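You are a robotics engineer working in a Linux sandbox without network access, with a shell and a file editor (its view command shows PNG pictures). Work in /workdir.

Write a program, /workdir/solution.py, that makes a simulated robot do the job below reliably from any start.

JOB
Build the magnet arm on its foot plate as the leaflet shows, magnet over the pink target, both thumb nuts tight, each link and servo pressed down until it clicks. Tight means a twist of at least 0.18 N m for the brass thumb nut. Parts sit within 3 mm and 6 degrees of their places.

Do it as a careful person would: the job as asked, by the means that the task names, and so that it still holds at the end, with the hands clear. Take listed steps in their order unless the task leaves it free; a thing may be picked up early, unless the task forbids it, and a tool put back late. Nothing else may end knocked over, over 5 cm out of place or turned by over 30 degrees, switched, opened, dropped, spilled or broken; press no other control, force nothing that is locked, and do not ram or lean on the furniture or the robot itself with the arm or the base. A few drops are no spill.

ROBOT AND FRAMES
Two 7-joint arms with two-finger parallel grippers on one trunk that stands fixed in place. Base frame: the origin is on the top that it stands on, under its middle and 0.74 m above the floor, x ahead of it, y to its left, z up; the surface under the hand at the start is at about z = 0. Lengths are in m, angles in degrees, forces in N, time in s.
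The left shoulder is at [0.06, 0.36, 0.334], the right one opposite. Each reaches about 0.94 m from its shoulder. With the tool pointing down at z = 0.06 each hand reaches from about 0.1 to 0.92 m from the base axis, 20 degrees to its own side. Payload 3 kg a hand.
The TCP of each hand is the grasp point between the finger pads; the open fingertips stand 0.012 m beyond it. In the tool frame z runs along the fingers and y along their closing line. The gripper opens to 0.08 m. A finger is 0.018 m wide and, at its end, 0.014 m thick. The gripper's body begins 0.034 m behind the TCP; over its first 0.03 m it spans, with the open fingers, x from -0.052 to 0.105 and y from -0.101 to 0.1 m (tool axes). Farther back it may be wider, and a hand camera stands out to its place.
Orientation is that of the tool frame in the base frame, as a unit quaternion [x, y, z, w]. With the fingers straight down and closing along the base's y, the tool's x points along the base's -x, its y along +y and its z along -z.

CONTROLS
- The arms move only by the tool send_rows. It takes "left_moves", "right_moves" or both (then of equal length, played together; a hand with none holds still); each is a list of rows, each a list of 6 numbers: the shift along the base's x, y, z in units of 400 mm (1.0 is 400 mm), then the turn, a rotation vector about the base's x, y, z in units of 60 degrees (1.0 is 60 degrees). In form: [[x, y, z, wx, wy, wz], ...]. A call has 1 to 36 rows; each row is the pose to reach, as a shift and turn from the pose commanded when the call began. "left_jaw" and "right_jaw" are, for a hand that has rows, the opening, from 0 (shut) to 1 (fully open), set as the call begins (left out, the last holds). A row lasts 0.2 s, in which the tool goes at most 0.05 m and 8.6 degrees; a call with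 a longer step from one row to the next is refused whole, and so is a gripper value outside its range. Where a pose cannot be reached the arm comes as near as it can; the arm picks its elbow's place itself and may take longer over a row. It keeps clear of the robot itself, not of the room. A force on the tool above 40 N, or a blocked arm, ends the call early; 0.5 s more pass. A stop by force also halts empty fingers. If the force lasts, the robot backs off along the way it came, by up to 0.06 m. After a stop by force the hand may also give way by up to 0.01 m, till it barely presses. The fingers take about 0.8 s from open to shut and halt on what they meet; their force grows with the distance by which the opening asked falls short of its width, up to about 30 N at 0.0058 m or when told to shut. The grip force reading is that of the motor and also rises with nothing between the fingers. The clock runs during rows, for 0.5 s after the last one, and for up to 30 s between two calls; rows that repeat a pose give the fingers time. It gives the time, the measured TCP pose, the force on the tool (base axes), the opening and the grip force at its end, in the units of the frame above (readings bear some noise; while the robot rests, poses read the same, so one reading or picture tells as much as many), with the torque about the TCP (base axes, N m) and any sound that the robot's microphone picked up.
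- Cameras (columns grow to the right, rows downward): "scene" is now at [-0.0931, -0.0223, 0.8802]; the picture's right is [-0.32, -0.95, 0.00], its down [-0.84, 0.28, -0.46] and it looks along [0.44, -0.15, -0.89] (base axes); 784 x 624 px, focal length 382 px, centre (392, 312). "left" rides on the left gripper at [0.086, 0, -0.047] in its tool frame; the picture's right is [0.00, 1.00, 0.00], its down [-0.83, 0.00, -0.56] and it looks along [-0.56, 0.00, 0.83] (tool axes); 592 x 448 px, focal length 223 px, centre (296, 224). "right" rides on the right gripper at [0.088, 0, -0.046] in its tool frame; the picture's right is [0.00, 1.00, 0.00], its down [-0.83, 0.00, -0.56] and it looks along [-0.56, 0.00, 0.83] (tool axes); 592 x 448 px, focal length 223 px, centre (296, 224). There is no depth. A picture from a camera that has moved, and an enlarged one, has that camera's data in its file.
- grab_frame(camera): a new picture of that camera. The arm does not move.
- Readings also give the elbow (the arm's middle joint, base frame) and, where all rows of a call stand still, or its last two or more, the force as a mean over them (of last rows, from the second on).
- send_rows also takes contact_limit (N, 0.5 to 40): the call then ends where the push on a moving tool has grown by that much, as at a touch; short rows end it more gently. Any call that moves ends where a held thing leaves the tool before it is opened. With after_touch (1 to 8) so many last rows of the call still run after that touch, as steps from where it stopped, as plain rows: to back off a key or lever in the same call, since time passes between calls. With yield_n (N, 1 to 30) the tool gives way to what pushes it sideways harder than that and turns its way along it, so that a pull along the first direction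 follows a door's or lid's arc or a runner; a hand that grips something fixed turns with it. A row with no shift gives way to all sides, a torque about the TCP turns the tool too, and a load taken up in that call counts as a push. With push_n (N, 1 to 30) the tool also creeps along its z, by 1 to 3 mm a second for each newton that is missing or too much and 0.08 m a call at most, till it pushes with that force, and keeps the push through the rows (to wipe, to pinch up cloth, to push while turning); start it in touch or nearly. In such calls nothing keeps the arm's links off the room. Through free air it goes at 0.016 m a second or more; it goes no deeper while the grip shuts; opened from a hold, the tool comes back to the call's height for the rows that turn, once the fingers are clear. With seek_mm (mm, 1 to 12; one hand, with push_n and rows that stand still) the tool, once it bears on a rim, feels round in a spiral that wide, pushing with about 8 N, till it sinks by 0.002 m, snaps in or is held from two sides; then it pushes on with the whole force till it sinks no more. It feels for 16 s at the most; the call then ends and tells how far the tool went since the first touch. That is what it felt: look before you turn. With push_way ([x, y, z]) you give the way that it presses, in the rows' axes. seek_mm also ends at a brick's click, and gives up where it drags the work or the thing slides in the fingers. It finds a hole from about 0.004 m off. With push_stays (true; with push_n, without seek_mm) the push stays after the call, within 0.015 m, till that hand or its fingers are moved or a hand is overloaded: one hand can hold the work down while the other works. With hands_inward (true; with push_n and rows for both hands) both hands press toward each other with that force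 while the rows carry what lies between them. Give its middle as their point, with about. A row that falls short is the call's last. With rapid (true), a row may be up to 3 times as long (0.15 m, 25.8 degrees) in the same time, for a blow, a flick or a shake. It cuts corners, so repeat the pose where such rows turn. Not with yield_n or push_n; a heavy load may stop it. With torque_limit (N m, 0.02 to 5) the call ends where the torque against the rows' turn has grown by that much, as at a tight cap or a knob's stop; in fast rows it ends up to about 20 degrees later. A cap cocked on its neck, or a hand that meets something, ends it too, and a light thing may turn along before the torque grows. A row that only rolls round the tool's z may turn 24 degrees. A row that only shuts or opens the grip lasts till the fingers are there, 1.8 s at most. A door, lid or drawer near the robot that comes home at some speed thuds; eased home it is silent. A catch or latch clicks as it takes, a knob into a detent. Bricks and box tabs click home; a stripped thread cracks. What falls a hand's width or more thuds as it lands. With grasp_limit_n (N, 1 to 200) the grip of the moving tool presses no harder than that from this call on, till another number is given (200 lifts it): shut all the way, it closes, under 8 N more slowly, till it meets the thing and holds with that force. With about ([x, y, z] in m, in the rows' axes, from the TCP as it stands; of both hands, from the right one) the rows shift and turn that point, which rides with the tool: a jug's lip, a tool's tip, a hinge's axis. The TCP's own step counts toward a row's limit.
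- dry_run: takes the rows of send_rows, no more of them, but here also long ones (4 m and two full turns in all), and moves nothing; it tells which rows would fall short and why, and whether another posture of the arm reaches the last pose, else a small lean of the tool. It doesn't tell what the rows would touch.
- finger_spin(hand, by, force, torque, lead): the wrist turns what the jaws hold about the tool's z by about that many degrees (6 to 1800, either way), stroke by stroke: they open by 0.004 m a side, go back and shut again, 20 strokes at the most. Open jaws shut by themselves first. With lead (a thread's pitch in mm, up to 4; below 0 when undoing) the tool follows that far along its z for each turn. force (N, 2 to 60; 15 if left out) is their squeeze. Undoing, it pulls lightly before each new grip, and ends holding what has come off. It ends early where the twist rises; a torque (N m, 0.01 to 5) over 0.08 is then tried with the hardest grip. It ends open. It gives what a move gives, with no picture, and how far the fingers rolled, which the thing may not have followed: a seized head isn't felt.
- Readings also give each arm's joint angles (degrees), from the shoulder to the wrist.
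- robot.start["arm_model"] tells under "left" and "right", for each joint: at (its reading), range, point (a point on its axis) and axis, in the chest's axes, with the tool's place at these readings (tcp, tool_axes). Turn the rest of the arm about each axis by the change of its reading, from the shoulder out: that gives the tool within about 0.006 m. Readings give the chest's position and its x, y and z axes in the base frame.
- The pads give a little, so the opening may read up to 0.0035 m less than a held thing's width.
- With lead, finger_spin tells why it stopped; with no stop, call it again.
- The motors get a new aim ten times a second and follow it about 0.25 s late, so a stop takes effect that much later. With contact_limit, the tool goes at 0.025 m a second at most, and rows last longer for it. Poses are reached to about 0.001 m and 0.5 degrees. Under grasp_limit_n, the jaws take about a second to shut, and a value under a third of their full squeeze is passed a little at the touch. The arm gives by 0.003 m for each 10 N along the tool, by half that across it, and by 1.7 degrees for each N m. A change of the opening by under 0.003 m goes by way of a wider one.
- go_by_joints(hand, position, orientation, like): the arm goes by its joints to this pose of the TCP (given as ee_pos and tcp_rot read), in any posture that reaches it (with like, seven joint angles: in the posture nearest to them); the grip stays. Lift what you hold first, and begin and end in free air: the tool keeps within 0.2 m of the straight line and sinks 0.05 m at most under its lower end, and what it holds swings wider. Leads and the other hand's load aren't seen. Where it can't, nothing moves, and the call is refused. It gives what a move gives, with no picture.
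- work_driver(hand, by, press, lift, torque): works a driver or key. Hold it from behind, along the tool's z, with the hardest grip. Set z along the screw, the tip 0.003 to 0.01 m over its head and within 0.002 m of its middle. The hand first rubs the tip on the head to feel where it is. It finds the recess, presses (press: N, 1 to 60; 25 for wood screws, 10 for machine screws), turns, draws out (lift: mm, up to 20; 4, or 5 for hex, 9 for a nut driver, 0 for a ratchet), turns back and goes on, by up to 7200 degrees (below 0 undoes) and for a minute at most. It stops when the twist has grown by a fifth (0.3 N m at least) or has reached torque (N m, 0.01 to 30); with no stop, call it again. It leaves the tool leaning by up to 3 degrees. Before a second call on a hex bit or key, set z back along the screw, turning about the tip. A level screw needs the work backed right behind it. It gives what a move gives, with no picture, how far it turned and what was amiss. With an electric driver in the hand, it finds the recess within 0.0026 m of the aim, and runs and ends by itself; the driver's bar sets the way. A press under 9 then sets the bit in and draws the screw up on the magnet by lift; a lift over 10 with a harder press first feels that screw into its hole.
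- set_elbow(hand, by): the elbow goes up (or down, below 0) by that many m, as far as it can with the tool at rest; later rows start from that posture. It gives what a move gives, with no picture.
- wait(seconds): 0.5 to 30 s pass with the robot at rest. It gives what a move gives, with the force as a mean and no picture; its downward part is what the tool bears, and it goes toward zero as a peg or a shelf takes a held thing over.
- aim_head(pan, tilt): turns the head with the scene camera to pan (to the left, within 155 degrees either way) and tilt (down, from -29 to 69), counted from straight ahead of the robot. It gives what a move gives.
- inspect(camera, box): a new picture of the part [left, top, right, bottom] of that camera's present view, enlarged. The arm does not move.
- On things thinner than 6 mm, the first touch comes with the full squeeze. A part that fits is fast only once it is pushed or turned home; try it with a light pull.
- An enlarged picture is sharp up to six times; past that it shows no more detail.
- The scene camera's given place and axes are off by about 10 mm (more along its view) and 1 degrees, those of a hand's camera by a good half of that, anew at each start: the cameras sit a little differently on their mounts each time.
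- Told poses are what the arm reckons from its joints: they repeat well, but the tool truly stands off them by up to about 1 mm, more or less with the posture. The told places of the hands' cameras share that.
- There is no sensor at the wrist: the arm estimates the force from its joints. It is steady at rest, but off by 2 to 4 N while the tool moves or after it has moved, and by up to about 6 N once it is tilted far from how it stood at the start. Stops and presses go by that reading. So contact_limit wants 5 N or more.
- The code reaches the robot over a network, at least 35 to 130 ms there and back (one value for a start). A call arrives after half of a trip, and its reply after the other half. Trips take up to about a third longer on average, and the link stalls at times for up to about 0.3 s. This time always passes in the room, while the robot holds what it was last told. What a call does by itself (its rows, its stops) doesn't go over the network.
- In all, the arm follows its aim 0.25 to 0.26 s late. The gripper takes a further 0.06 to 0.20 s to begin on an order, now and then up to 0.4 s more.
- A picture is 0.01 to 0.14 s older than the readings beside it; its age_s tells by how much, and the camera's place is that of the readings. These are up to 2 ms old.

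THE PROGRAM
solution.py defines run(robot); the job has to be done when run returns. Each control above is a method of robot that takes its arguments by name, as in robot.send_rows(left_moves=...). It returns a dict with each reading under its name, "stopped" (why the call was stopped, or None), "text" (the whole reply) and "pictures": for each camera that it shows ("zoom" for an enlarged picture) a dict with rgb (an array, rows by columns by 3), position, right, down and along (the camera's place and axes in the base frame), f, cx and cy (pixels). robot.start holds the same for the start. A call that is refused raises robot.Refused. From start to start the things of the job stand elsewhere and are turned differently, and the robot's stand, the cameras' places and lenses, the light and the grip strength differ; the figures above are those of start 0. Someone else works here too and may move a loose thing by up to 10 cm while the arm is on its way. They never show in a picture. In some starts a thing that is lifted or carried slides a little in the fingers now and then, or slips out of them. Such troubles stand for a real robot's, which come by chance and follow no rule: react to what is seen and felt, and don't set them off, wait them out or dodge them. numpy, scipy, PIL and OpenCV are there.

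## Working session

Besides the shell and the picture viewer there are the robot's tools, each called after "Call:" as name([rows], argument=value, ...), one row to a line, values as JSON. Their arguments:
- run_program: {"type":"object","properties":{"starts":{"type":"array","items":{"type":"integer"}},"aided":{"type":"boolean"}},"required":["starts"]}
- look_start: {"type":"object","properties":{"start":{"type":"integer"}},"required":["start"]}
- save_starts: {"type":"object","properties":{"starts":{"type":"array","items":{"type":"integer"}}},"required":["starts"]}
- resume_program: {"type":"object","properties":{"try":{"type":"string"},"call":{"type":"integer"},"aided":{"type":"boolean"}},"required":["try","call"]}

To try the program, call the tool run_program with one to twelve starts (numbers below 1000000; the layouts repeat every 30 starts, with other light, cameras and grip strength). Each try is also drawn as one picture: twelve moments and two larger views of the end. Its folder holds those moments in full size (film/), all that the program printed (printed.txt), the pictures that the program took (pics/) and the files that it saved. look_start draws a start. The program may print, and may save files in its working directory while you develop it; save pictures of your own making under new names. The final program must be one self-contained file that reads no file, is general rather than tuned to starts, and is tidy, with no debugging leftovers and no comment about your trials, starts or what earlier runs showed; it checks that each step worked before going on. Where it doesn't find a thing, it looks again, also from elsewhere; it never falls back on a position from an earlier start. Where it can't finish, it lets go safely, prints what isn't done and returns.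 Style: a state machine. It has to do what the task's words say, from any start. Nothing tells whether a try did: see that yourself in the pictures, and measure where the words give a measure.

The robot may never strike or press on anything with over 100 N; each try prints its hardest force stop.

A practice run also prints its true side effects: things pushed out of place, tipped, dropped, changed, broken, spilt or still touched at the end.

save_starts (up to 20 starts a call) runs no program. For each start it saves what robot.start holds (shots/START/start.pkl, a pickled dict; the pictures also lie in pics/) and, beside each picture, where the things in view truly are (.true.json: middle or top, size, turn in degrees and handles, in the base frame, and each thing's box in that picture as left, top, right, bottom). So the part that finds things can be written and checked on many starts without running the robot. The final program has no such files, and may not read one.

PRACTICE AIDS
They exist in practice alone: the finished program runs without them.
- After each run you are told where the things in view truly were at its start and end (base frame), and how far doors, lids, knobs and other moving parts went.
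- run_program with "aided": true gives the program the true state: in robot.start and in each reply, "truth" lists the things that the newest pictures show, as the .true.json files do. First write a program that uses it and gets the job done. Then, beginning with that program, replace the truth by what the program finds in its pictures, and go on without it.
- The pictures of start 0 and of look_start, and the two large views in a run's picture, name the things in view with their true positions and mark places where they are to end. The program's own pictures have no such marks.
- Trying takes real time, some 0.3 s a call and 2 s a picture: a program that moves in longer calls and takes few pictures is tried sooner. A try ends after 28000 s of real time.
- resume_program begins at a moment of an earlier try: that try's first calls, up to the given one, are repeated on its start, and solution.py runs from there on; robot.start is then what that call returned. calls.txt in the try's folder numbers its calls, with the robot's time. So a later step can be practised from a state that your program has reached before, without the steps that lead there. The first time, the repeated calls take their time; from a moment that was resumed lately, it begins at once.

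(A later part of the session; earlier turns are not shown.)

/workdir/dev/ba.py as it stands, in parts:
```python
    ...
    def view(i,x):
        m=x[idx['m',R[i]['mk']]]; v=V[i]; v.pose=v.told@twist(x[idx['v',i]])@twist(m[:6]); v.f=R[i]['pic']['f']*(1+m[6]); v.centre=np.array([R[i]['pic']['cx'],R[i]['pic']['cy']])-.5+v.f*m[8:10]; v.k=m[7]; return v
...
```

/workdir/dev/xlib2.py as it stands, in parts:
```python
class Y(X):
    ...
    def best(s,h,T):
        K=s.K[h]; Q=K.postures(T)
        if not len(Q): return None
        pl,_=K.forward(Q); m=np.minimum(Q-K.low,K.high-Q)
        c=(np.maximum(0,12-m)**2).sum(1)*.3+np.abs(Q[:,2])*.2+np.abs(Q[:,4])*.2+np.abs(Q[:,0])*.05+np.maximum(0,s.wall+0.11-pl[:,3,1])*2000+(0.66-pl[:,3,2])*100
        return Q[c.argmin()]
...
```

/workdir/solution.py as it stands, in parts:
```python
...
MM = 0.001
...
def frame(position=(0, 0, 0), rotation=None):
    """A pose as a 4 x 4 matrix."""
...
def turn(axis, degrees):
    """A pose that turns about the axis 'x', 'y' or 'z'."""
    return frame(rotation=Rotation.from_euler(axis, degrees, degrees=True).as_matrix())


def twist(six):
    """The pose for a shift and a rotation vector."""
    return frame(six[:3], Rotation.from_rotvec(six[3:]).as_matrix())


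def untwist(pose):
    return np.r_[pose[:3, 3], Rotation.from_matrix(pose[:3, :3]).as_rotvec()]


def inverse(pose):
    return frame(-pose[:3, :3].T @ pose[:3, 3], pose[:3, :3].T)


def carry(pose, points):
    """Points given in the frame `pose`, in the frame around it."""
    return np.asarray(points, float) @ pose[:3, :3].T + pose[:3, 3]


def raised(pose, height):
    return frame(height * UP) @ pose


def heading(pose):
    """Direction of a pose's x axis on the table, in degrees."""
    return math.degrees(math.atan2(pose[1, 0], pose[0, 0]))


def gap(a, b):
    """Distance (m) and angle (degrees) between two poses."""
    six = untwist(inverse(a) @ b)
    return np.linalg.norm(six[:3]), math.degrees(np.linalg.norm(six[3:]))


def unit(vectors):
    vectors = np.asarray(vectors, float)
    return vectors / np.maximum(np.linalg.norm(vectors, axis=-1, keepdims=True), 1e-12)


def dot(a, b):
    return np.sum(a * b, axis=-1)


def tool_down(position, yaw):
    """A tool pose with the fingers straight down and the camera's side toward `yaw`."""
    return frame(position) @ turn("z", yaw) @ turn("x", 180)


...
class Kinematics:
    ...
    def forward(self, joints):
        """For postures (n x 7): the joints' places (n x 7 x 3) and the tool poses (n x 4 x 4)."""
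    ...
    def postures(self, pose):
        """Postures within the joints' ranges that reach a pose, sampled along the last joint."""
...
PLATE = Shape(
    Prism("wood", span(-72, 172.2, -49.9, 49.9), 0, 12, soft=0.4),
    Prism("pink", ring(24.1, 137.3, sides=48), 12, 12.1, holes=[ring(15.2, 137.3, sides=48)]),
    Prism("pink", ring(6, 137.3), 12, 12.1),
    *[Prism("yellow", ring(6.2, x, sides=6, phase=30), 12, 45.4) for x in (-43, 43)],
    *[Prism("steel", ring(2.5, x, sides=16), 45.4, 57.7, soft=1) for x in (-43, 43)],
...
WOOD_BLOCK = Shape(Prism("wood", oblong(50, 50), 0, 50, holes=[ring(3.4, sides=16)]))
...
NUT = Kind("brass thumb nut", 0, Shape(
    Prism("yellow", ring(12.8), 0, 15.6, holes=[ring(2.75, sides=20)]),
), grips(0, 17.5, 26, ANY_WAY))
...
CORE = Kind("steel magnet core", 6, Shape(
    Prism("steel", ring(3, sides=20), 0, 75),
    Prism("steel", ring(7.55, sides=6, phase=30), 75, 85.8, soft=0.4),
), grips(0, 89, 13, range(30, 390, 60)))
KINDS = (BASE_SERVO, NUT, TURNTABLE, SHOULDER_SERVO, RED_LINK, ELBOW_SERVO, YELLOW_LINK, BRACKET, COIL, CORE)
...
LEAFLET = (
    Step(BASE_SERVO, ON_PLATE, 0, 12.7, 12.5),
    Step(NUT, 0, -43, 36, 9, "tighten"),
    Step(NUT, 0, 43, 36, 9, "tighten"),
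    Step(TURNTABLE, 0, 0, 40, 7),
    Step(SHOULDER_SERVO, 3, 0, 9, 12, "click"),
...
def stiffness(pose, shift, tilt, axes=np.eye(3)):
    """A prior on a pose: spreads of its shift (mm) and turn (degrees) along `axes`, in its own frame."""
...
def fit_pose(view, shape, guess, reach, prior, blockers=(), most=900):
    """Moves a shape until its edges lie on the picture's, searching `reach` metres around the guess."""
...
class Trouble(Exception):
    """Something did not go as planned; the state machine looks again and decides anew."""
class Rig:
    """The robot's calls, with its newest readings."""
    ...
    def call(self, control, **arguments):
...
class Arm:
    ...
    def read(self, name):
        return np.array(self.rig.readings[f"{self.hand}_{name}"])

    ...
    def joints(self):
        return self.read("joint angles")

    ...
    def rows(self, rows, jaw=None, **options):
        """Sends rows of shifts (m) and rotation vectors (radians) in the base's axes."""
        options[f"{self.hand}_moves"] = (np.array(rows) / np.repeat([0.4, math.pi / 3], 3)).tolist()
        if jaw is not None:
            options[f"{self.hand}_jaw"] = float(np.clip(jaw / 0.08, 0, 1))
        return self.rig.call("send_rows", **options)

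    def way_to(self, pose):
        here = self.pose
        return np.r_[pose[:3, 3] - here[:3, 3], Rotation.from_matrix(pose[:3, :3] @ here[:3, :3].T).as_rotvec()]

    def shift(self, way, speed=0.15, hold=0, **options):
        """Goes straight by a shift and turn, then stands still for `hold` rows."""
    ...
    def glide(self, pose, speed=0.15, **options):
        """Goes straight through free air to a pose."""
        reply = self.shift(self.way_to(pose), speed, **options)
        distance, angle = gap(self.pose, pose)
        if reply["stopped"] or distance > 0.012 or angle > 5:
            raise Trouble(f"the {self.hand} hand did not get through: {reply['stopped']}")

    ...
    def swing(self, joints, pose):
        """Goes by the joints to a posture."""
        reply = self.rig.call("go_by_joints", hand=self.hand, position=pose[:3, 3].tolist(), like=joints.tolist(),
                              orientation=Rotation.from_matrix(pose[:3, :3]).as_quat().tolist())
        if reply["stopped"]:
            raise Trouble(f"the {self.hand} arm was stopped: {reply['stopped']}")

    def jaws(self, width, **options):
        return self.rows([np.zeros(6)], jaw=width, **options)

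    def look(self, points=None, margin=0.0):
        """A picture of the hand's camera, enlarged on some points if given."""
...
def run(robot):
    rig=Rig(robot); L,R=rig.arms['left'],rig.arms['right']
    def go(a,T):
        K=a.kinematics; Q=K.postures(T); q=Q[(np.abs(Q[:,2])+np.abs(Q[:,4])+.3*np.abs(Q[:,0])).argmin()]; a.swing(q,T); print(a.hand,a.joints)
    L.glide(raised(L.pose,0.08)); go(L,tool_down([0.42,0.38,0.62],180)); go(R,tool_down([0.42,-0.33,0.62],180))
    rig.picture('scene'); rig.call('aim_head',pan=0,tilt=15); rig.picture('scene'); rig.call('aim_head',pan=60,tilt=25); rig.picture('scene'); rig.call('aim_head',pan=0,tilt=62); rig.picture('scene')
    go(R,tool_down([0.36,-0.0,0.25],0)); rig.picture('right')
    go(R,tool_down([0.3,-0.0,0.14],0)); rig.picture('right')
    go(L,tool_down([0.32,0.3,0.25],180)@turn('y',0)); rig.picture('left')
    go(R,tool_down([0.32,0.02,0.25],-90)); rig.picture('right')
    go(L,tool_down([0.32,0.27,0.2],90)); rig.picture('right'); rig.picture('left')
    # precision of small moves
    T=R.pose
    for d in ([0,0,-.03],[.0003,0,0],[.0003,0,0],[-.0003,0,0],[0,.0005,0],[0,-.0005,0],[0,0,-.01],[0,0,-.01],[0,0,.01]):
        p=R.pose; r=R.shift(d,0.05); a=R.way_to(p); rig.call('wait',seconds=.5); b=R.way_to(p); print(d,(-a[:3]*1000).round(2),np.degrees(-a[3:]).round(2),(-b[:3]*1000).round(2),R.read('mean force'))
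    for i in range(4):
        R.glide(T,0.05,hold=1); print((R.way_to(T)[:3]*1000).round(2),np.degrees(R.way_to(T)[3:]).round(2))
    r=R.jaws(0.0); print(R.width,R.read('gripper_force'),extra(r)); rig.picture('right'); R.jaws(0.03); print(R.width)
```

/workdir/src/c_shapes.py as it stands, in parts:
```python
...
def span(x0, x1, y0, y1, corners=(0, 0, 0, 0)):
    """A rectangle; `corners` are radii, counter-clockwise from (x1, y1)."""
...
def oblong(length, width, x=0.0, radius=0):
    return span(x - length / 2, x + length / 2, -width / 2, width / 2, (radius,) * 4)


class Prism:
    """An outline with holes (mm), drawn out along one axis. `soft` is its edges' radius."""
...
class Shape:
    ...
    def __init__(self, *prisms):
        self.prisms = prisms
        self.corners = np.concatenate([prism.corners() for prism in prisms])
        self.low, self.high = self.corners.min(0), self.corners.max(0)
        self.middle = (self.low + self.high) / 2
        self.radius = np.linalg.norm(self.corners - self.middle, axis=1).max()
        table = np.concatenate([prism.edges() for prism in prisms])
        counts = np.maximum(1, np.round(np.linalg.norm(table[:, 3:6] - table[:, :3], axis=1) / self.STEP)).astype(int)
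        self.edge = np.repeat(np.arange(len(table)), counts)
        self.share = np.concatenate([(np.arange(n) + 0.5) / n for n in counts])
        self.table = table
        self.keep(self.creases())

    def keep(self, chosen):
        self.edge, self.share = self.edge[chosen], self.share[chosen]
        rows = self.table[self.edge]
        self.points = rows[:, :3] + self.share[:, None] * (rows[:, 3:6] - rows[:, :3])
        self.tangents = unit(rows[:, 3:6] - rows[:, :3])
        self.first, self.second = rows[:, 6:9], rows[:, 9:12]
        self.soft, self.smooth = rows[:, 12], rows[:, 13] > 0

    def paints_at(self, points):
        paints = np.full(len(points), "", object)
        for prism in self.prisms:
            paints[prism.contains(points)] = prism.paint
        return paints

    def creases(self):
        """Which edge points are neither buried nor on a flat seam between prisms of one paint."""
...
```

View /tmp/m.png

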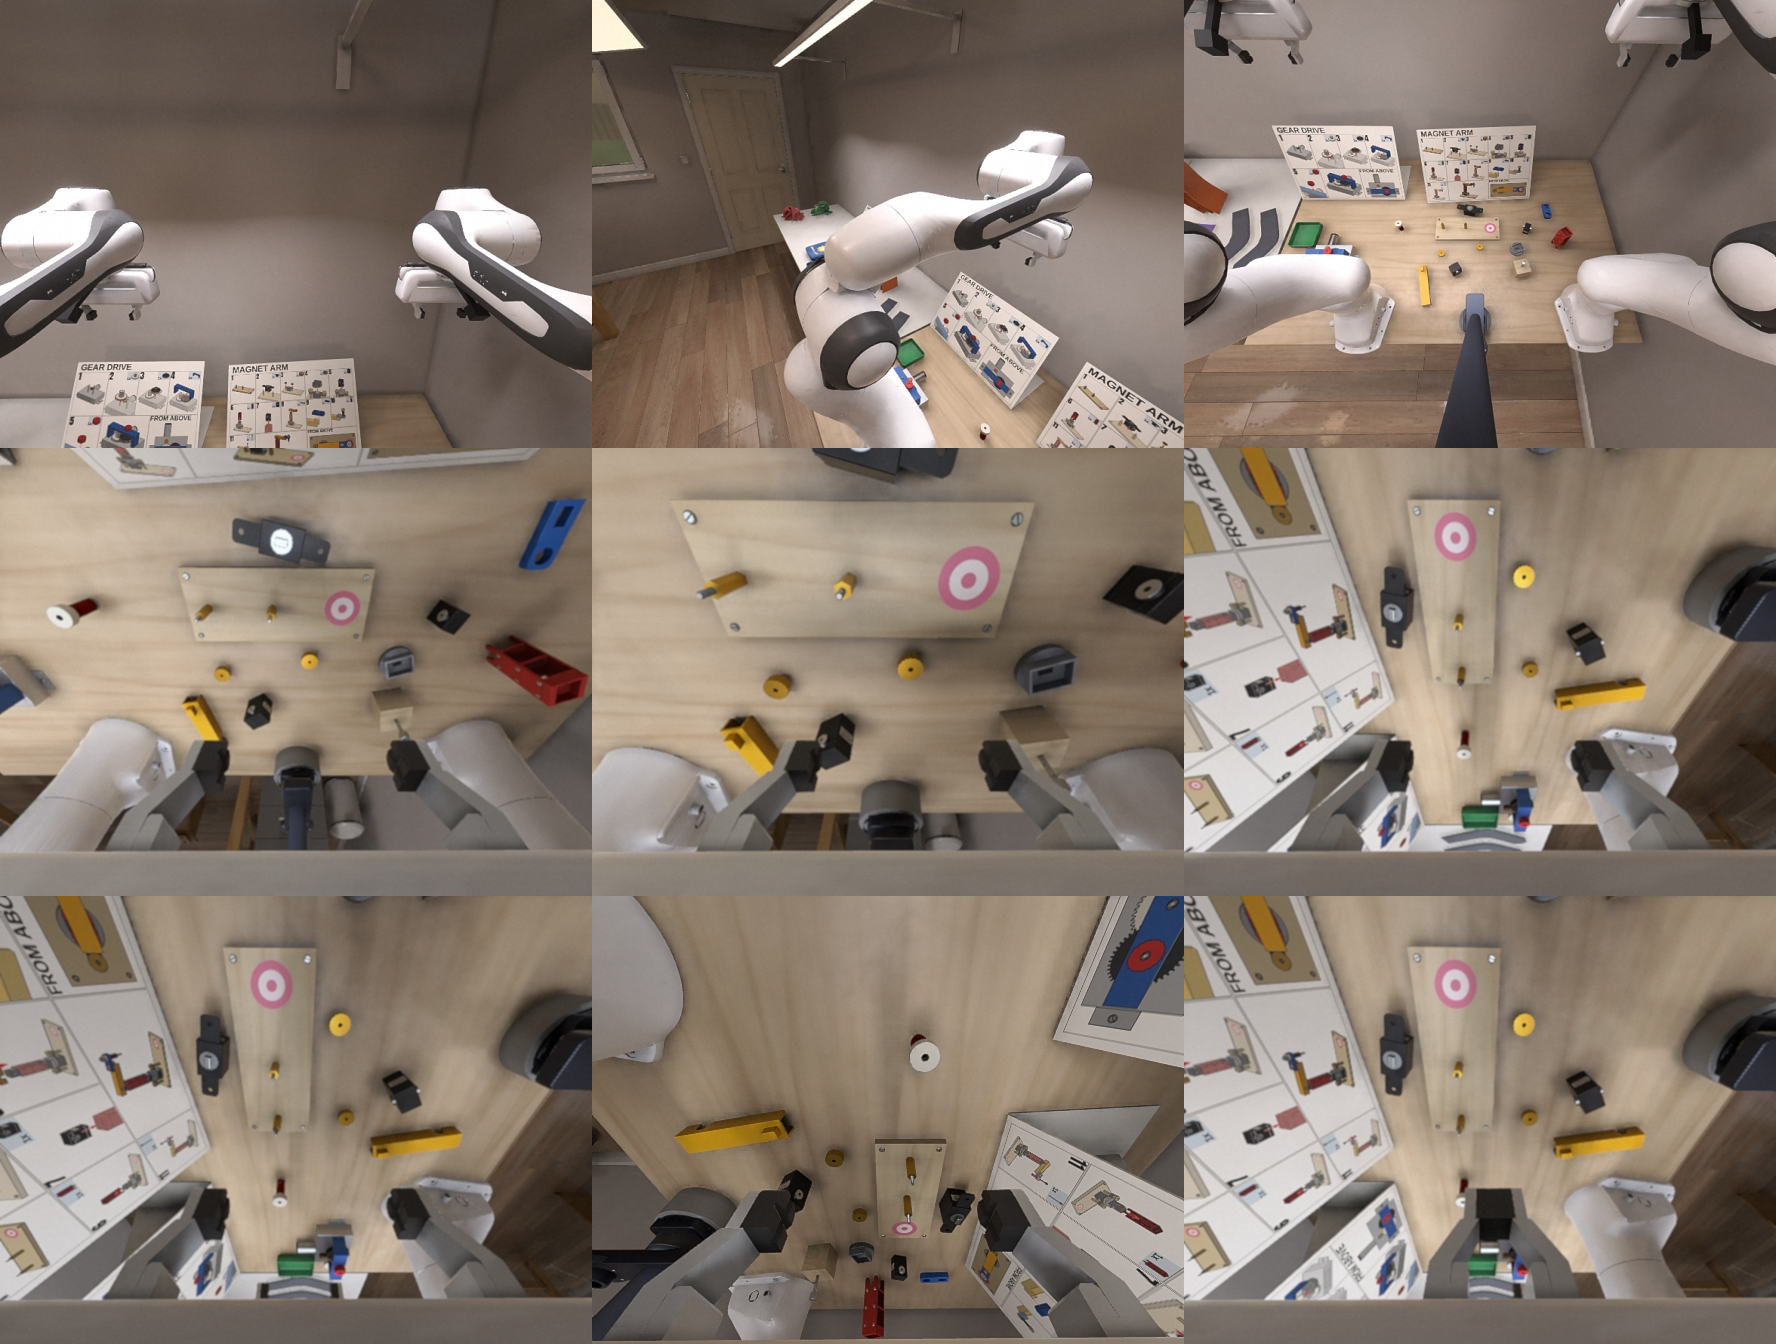

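```bash
cd /workdir; python3 - <<'EOF'
s=open('src/c_shapes.py').read()
s=s.replace('''        self.keep(self.creases())
''','''        self.keep(self.creases())
        cells = np.stack(np.meshgrid(*[np.arange(a + MM, b, 5 * MM) for a, b in zip(self.low, self.high)]), -1)
        cells = cells.reshape(-1, 3)
        self.cloud = np.r_[cells[self.paints_at(cells) != ""], self.points[::6]]
''')
open('src/c_shapes.py','w').write(s)
EOF
cat > src/g_planner.py <<'EOF'
# ---------------------------------------------------------------- keeping clear of things

def box_distance(points, low, high):
    """Distance from each point to a box, below zero inside it."""
    beyond = np.maximum(np.array(low) * MM - points, points - np.array(high) * MM)
    return np.linalg.norm(np.maximum(beyond, 0), axis=1) + np.minimum(beyond.max(1), 0)


def rod_distance(points, a, b):
    share = np.clip((points - a) @ (b - a) / max(dot(b - a, b - a), 1e-9), 0, 1)
    return np.linalg.norm(points - a - share[:, None] * (b - a), axis=1)


def gripper_boxes(opening):
    """The gripper in its tool frame (mm), for one side of the closing line: fingertip, finger, body, camera, wrist."""
    half = opening / MM / 2
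    return (((-9, half, -10), (9, half + 14, 12)), ((-11, half, -34), (11, half + 27, -10)),
            ((-36, -1, -110), (36, 101, -34)), ((-53, -1, -110), (106, 28, -34)), ((-55, -1, -300), (55, 55, -110)))


def finger_shape(opening):
    """The fingers as things that hide what lies behind them, somewhat enlarged."""
    half = opening / MM / 2 - 1
    return Fingers(*[Prism("black", span(-wide, wide, *sorted((side * half, side * (half + thick)))), low, high)
                     for side in (-1, 1) for wide, thick, low, high in ((11, 18, -10, 14), (13, 32, -34, -6))],
                   Prism("white", oblong(68, 204), -100, -33))


class Fingers(Shape):
    """Prisms that only hide things, so they need no edge points."""

    def __init__(self, *prisms):
        self.prisms = prisms


@dataclass
class Load:
    """What a hand holds: its shape and its pose in the tool frame."""
    shape: Shape
    pose: np.ndarray


class Space:
    """Points on everything that an arm has to keep clear of, and the side wall."""

    def __init__(self, points, wall):
        self.points, self.wall = points, wall

    def near(self, centre, radius):
        return self.points[(np.abs(self.points - centre) < radius).all(1)]

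    def hand_room(self, pose, opening, load=None):
        """How far the gripper and its load stay from the things, the table and the wall."""
        points = self.near(pose[:3, 3] - 0.1 * pose[:3, 2], 0.24)
        local = carry(inverse(pose), points)
        local[:, 1] = np.abs(local[:, 1])
        room, corners = 0.1, []
        for low, high in gripper_boxes(opening):
            room = min(room, box_distance(local, low, high).min(initial=1.0))
            corners += [(x, y, high[2]) for x in (low[0], high[0]) for y in (-high[1], high[1])]
        corners = carry(pose, np.array(corners) * MM)
        if load:
            local = carry(inverse(pose @ load.pose), points)
            room = min(room, box_distance(local, load.shape.low / MM, load.shape.high / MM).min(initial=1.0))
        return min(room, corners[:, 2].min() + 0.01, corners[:, 1].min() - self.wall)

    def wall_room(self, places):
        """For the joints' places of many postures: how far each arm stays from the side wall."""
        return (places[:, [2, 3, 4], 1] - (0.085, 0.12, 0.12)).min(1) - self.wall

    def arm_room(self, places, pose):
        """How far wrist and forearm stay from the things and the wall."""
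        elbow, wrist, flange = places[3], places[4], places[6]
        points = self.points[self.points[:, 2] > min(elbow[2], wrist[2]) - 0.13]
        sideways = 0.07 * unit(np.cross(pose[:3, 2], flange - wrist))
        rods = ((wrist - sideways, wrist + sideways, 0.06), (wrist, elbow, 0.07))
        room = min(rod_distance(points, a, b).min(initial=1.0) - radius for a, b, radius in rods)
        return min(room, self.wall_room(places[None])[0])


def posture_costs(kinematics, joints, space):
    """How awkward postures are: near their limits, twisted, stretched or close to the wall."""
    places, _ = kinematics.forward(joints)
    margin = np.minimum(joints - kinematics.low, kinematics.high - joints)
    cost = (np.maximum(0, 12 - margin) ** 2).sum(1) / 12 + np.maximum(0, 50 - joints[:, 3]) / 2
    cost += np.abs(joints[:, [0, 2, 4]]) @ (0.01, 0.03, 0.04) + 30 * np.maximum(0, 0.45 - places[:, 3, 2])
    wall = space.wall_room(places)
    return np.where((margin.min(1) > 2) & (wall > 0), cost + 200 * np.maximum(0, 0.02 - wall), np.inf)


def stroke_postures(kinematics, low, high, space, near=None):
    """The best pair of like postures for the two ends of a straight stroke: (cost, at low, at high) or None."""
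    ends = [kinematics.postures(pose) for pose in (low, high)]
    if not all(map(len, ends)):
        return None
    apart = np.abs(ends[0][:, None] - ends[1]).max(2)
    cost = posture_costs(kinematics, ends[0], space)[:, None] + 0.5 * posture_costs(kinematics, ends[1], space)
    if near is not None:
        cost = cost + 0.01 * np.abs(ends[1] - near).max(1)
    cost = np.where(apart < 20 + 300 * gap(low, high)[0], cost + 0.02 * apart, np.inf)
    i, j = np.unravel_index(cost.argmin(), cost.shape)
    return (cost[i, j], ends[0][i], ends[1][j]) if np.isfinite(cost[i, j]) else None


def nearest_posture(kinematics, pose, joints, space):
    options = kinematics.postures(pose)
    if not len(options):
        return None
    cost = posture_costs(kinematics, options, space) + 0.15 * np.abs(options - joints).max(1)
    return options[cost.argmin()] if np.isfinite(cost.min()) else None


def path_room(kinematics, first, last, space, opening, load):
    """The least room along a joint-wise straight way, its two ends left out."""
    count = 4 + int(np.abs(last - first).max() / 6)
    places, poses = kinematics.forward(np.linspace(first, last, count)[1:-1])
    room = 1.0
    for at, pose in zip(places, poses):
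        room = min(room, space.hand_room(pose, opening, load), space.arm_room(at, pose) + 0.015)
        if load:
            room = min(room, carry(pose @ load.pose, load.shape.corners)[:, 2].min())
        if room < 0.012:
            break
    return room


def travel(arm, goal, joints, space, load=None):
    """Takes the hand to a pose and posture: up, across by the joints, and down, all clear of the things."""
    kinematics, start, opening = arm.kinematics, arm.pose, arm.width
    if gap(start, goal)[0] < 0.04 and np.abs(arm.joints - joints).max() < 15:
        return arm.glide(goal, 0.1)
    lowest = min(start[2, 3], goal[2, 3])
    for level in lowest + np.array([0, 0.04, 0.08, 0.12, 0.17, 0.22, 0.28, 0.35]):
        ends = [raised(pose, max(0, level - pose[2, 3])) for pose in (start, goal)]
        first = arm.joints if level <= start[2, 3] else nearest_posture(kinematics, ends[0], arm.joints, space)
        last = joints if level <= goal[2, 3] else nearest_posture(kinematics, ends[1], joints, space)
        if first is None or last is None or np.abs(last - joints).max() > 70:
            continue
        shafts = [raised(pose, h) for pose, end in zip((start, goal), ends)
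                  for h in np.arange(0.03, end[2, 3] - pose[2, 3], 0.03)]
        if (path_room(kinematics, first, last, space, opening, load) >= 0.012
                and all(space.hand_room(pose, opening, load) > 0.002 for pose in shafts)):
            break
    else:
        raise Trouble(f"no clear way for the {arm.hand} arm")
    if level > start[2, 3]:
        arm.glide(ends[0])
    hops = np.linspace(first, last, 1 + math.ceil(max(np.abs(last - first)[:6].max(), 1) / 45))[1:]
    for hop, pose in zip(hops[:-1], kinematics.forward(hops)[1]):
        arm.swing(hop, pose)
    arm.swing(last, ends[1])
    if level > goal[2, 3]:
        arm.glide(goal)


EOF
cat > dev/e4.py <<'EOF'
import pickle
np.set_printoptions(precision=2,suppress=True,linewidth=200)
def extra(r): return [l for l in r['text'].split('\n') if not l.startswith(('left_','right_','chest','head','clock','left j','right j'))]
REC=[]
def rec(tag,arm,view,items):
    REC.append(dict(tag=tag,cam=arm.hand,rgb=cv2.imencode('.png',view.rgb)[1],told=view.told,pose=view.pose,f=view.f,centre=view.centre,tool=arm.pose,items=[(n,f.pose,f.score) for n,f in items]))
def mm(T): s=untwist(T); return (s[:3]*1000).round(2),np.degrees(s[3:]).round(2)
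class J:
    def __init__(s,robot,plate):
        s.rig=Rig(robot); s.plate=plate; s.built=[]; s.loose=[]
        for t in robot.start['truth']:
            for k in KINDS:
                if k.name==t['name']: s.loose.append([k,frame(t['centre'][:2]+[t['foot_top_z'][0]])@turn('z',t['yaw'])])
        c=[p for k,p in s.loose if k is CORE]; s.block=frame(list(c[0][:2,3])+[0])@turn('z',heading(c[0])) if c else None
    def space(s,skip=None,built=True):
        Y,Z=np.meshgrid(np.arange(-.25,.8,.01),np.arange(0,.27,.01)); P=[np.c_[.495+Z.ravel()*.5,Y.ravel(),Z.ravel()],carry(s.plate,PLATE.cloud)]
        P+=[carry(p,k.shape.cloud) for k,p in s.loose if p is not skip]+[carry(p,st.kind.shape.cloud) for st,p in zip(LEAFLET,s.built)]
        if s.block is not None: P.append(carry(s.block,WOOD_BLOCK.cloud))
        return Space(np.concatenate(P),-0.515)
    def go(s,a,T,low=None,load=None,skip=None):
        sp=s.space(skip); b=stroke_postures(a.kinematics,T if low is None else low,T,sp,a.joints); travel(a,T,b[2],sp,load)
    def park(s,a): s.go(a,tool_down([0.42,0.38 if a.hand=='left' else -0.33,0.62],180))
    def calibrate(s,a):
        obs=[]
        az=math.degrees(math.atan2(*(s.plate[:2,3]-a.kinematics.shoulder[:2])[::-1]))+180+(45 if a.hand=='right' else -45)
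        for x,yaw in ((.12,-120),(-.02,-120),(.05,0),(.05,120)):
            p=carry(s.plate,[x,0,.16]); s.go(a,tool_down(p,az+yaw)); v=a.look(carry(s.plate,PLATE.corners),.02)
            F=fit_pose(v,PLATE,s.plate,.012 if not obs else .005,stiffness(s.plate,(10,10,10),(2,2,2))); rec('cal',a,v,[('plate',F)])
            obs.append((v.told,inverse(v.pose)@F.pose)); mid=frame(PLATE.middle); p0=s.plate
            def res(x):
                P=p0@twist([x[6],x[7],0,0,0,x[8]])
                return np.concatenate([untwist(inverse(P@mid)@t@twist(x[:6])@f@mid)/np.repeat([.0004,.002],3) for t,f in obs]+[x/[.008,.008,.008,.015,.015,.015,.02,.02,.1]])
            o=least_squares(res,np.zeros(9),x_scale=.001); x=o.x; a.correction=twist(x[:6]); s.plate=p0@twist([x[6],x[7],0,0,0,x[8]])
            print('cal',a.hand,round(F.score,2),mm(a.correction),s.plate[:2,3]*1000,round(heading(s.plate),2),round(o.cost,1))
    def seat(s,i):
        st=LEAFLET[i]; return (s.plate if st.on<0 else s.built[st.on])@st.seat
    def pick(s,i,hand,near=None):
        st=LEAFLET[i];k=st.kind;a=s.rig.arms[hand]
        item=min([e for e in s.loose if e[0] is k],key=lambda e:0 if near is None else np.hypot(*(e[1][:2,3]-near))); P=item[1]; sp=s.space(P); best=None
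        n=k.folds or 12
        for g in k.grips:
            T=P@g.pose; room=min(sp.hand_room(raised(T,h),g.width+.02) for h in(0,.03,.06)); b=stroke_postures(a.kinematics,T,raised(T,.1),sp,a.joints)
            if room<.003 or b is None: continue
            for j in range(n):
                U=s.seat(i)@turn('z',360*j/n)@g.pose; r2=sp.hand_room(U,g.width+.01); b2=stroke_postures(a.kinematics,U,raised(U,st.depth*MM+.04),sp,b[2])
                if b2 is None or r2<0: continue
                c=g.cost+b[0]+b2[0]+max(0,.012-room)*500+(max(0,.004-r2)*500)
                if best is None or c<best[0]: best=(c,g,j,room,r2)
        c,g,j,room,r2=best; print('plan',k.name,hand,round(c,1),round(heading(g.pose)),j,round(room,4),round(r2,4))
        T=P@g.pose; a.jaws(min(.08,g.width+.022)); s.go(a,raised(T,.09),T)
        v=a.look(carry(P,k.shape.corners),.012); F=fit_pose(v,k.shape,P,.004,stiffness(P,(4,4,.5),(.2,.2,3 if k.folds else .01)),[(finger_shape(a.width),a.pose)]+([(WOOD_BLOCK,s.block)] if k is CORE else [])); rec('pick',a,v,[(k.name,F)])
        print(' seen',round(F.score,2),mm(inverse(P)@F.pose)); P=F.pose; T=P@g.pose
        a.glide(raised(T,.025),.1); r=a.shift(a.way_to(T),.025,contact_limit=10); print(' down',r['stopped'],mm(inverse(T)@a.pose))
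        a.jaws(0); print(' width',a.width,a.read('gripper_force'),g.width); H=inverse(a.pose)@P
        s.loose=[e for e in s.loose if e is not item]
        a.shift([0,0,.06 if k is CORE else .02],.05); a.shift([0,0,.05]); return a,H,j,g
    def held(s,a,k,H,v):
        G=a.pose@H; return fit_pose(v,k.shape,G,.003,stiffness(G,(3,1,3),(1,3,1),a.pose[:3,:3]),[(finger_shape(a.width),a.pose)])
    def align(s,i,a,H,j):
        st=LEAFLET[i];k=st.kind; n=k.folds or 12; sym=turn('z',360*j/n)
        U=s.seat(i)@sym@inverse(H); look=raised(U,st.depth*MM+.03)@frame([-.015,0,0]); s.go(a,look,U,Load(k.shape,H)); a.shift([0,0,0])
        base,B=(PLATE,s.plate) if st.on<0 else (LEAFLET[st.on].kind.shape,s.built[st.on])
        v=a.look(np.r_[carry(a.pose@H,k.shape.corners),carry(s.seat(i),k.shape.corners)],.012)
        F=s.held(a,k,H,v); H2=inverse(a.pose)@F.pose
        others=[(x.kind.shape,p) for x,p in zip(LEAFLET,s.built) if p is not B]+([(PLATE,s.plate)] if st.on>=0 else [])
        G=fit_pose(v,base,B,.002,stiffness(B,(1.5,1.5,.5),(.3,.3,1)),[(finger_shape(a.width),a.pose),(k.shape,F.pose)]+others)
        rec('align',a,v,[(k.name,F),('plate' if st.on<0 else LEAFLET[st.on].kind.name,G)])
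        print(' held',round(F.score,2),mm(inverse(H)@H2),'base',round(G.score,2),G.count,mm(inverse(B)@G.pose))
        return G.pose@st.seat@sym@inverse(H2),H2
    def say(s,tag,a,r,U): print('  ',tag,round(r['clock'],1),'off',*mm(frame(rotation=s.plate[:3,:3].T)@frame(a.pose[:3,3]-U[:3,3],a.pose[:3,:3]@U[:3,:3].T)@frame(rotation=s.plate[:3,:3])),'F',a.read('ft_force'),'w',a.width,r['stopped'],extra(r))
    def insert(s,i,a,U):
        st=LEAFLET[i]; pre=raised(U,st.depth*MM+.003); a.glide(raised(pre,.004),.08); a.glide(pre,.05)
        for _ in range(3):
            w=a.way_to(pre)
            if np.linalg.norm(w[:2])<.00025: break
            a.shift(w*.6)
        s.say('pre',a,s.rig.readings,U)
        r=a.shift([0,0,-.009],.008,contact_limit=6); s.say('mouth',a,r,U)
        if r['stopped']:
            r=a.rows([np.zeros(6)]*2,push_n=8,seek_mm=3); s.say('seek',a,r,U)
        left=a.pose[2,3]-U[2,3]
        if left>.001 and not r['stopped']:
            r=a.shift([0,0,-left-.002],.015,contact_limit=6); s.say('slide',a,r,U)
    def press(s,a,U,ns=(8,14,20,26)):
        for n in ns:
            r=a.rows([np.zeros(6)]*6,push_n=n); s.say(f'push{n}',a,r,U)
            if 'click' in r['text']: break
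    def release(s,i,a,g,U):
        st=LEAFLET[i];k=st.kind
        r=a.jaws(min(.08,g.width+.012)); s.say('open',a,r,U); a.shift([0,0,.05],.08); P=s.seat(i)
        v=a.look(carry(P,k.shape.corners),.012); F=fit_pose(v,k.shape,P,.003,stiffness(P,(2,2,2),(2,2,2 if k.folds else .01)),[(finger_shape(a.width),a.pose),(PLATE,s.plate)]+[(x.kind.shape,p) for x,p in zip(LEAFLET,s.built)]); rec('check',a,v,[(k.name,F)])
        print(' check',round(F.score,2),mm(inverse(P)@F.pose),'in plate',mm(inverse(s.plate)@F.pose)); s.built.append(P)
EOF
cat > dev/e4a.py <<'EOF'
def run(robot):
    try:
        j=J(robot,frame([.354,.080,0])@turn('z',-90)); L,R=j.rig.arms['left'],j.rig.arms['right']
        L.glide(raised(L.pose,.08)); j.park(R); j.calibrate(L); j.park(L); j.calibrate(R)
        a,H,k,g=j.pick(0,'right'); U,H=j.align(0,a,H,k); j.insert(0,a,U); j.press(a,U,(8,14)); j.release(0,a,g,U)
        a,H,k,g=j.pick(1,'right',[.245,.124]); U,H=j.align(1,a,H,k); j.insert(1,a,U)
        print('STATE',[x.tolist() for x in (L.correction,R.correction,j.plate,U)])
        for n in range(4):
            r=j.rig.call('finger_spin',hand='right',by=720,force=15,torque=.22,lead=.8); j.say('spin',a,r,U); print(a.joints)
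            v=a.look(carry(j.seat(1),NUT.shape.corners),.03); rec('spin',a,v,[])
        j.release(1,a,g,U)
    finally: pickle.dump(REC,open('rec.pkl','wb'))
EOF
cat src/[a-g]_*.py dev/e4.py dev/e4a.py > solution.py
```

```text
(no output)
```

Call:
run_program(starts=[3], aided=true)

```text
start 3: the program crashed; ended at 38 s after 24 calls; force stops 0; side effects: none; picture: runs/006_start3/film.png
truly, at the start (base frame, m): base servo middle [0.433, 0.021, 0.024], turned -102.0 degrees; red magnet coil middle [0.355, 0.286, 0.027], turned -167.0 degrees; steel magnet core middle [0.181, -0.16, 0.047], turned 102.0 degrees; brass thumb nut middle [0.245, 0.124, 0.008], turned -5.0 degrees; brass thumb nut middle [0.272, -0.016, 0.008], turned 23.0 degrees; grey turntable middle [0.265, -0.156, 0.011], turned -70.0 degrees; shoulder servo middle [0.178, 0.069, 0.026], turned 122.0 degrees; red link middle [0.29, -0.311, 0.055], turned -151.0 degrees; elbow servo middle [0.347, -0.196, 0.021], turned -21.0 degrees; yellow link middle [0.123, 0.174, 0.018], turned 11.0 degrees; blue magnet bracket middle [0.438, -0.288, 0.006], turned -177.0 degrees; magnet arm leaflet middle [0.587, -0.008, 0.133], turned -86.0 degrees
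truly, at the end (base frame, m): base servo middle [0.433, 0.021, 0.024], turned -102.0 degrees; red magnet coil middle [0.355, 0.286, 0.027], turned -167.0 degrees; steel magnet core middle [0.181, -0.16, 0.047], turned 102.0 degrees; brass thumb nut middle [0.245, 0.124, 0.008], turned -5.0 degrees; brass thumb nut middle [0.272, -0.016, 0.008], turned 23.0 degrees; grey turntable middle [0.265, -0.156, 0.011], turned -70.0 degrees; shoulder servo middle [0.178, 0.069, 0.026], turned 122.0 degrees; red link middle [0.29, -0.311, 0.055], turned -151.0 degrees; elbow servo middle [0.347, -0.196, 0.021], turned -21.0 degrees; yellow link middle [0.123, 0.174, 0.018], turned 11.0 degrees; blue magnet bracket middle [0.438, -0.288, 0.006], turned -177.0 degrees; magnet arm leaflet middle [0.587, -0.008, 0.133], turned -86.0 degrees; drilled wood block middle [0.181, -0.16, 0.025], turned -78.0 degrees
cal left 0.76 (array([-0.15,  0.73, -0.04]), array([-0.19,  0.32,  0.21])) [356.77  77.45] -90.04 0.1
cal left 0.75 (array([-0.09,  0.57, -0.05]), array([-0.17,  0.33,  0.23])) [356.96  77.28] -90.06 0.4
cal left 0.78 (array([0.26, 3.78, 1.79]), array([0.03, 0.32, 0.23])) [354.07  78.43] -90.03 10.5
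cal left 0.78 (array([0.32, 3.78, 1.75]), array([0.03, 0.3 , 0.21])) [354.08  78.45] -90.01 11.0
cal right 0.8 (array([ -1.2 ,   6.51, -12.07]), array([-0.28,  0.23,  0.13])) [364.87  82.51] -90.13 1.7
cal right 0.76 (array([ -0.16,   7.43, -11.09]), array([-0.29,  0.31,  0.07])) [366.36  83.06] -90.05 2.5
cal right 0.08 (array([  1.59,   7.75, -13.15]), array([ 0.31,  0.03, -0.1 ])) [363.48  84.56] -89.68 165.8
cal right 0.29 (array([  3.66,   1.08, -12.88]), array([-0.46, -0.58, -0.45])) [361.07  83.35] -89.82 1136.2
Traceback (most recent call last):
  File "solution.py", line 973, in run
    a,H,k,g=j.pick(0,'right'); U,H=j.align(0,a,H,k); j.insert(0,a,U); j.press(a,U,(8,14)); j.release(0,a,g,U)
            ~~~~~~^^^^^^^^^^^
  File "solution.py", line 925, in pick
    c,g,j,room,r2=best; print('plan',k.name,hand,round(c,1),round(heading(g.pose)),j,round(room,4),round(r2,4))
    ^^^^^^^^^^^^^
TypeError: cannot unpack non-iterable NoneType object
```

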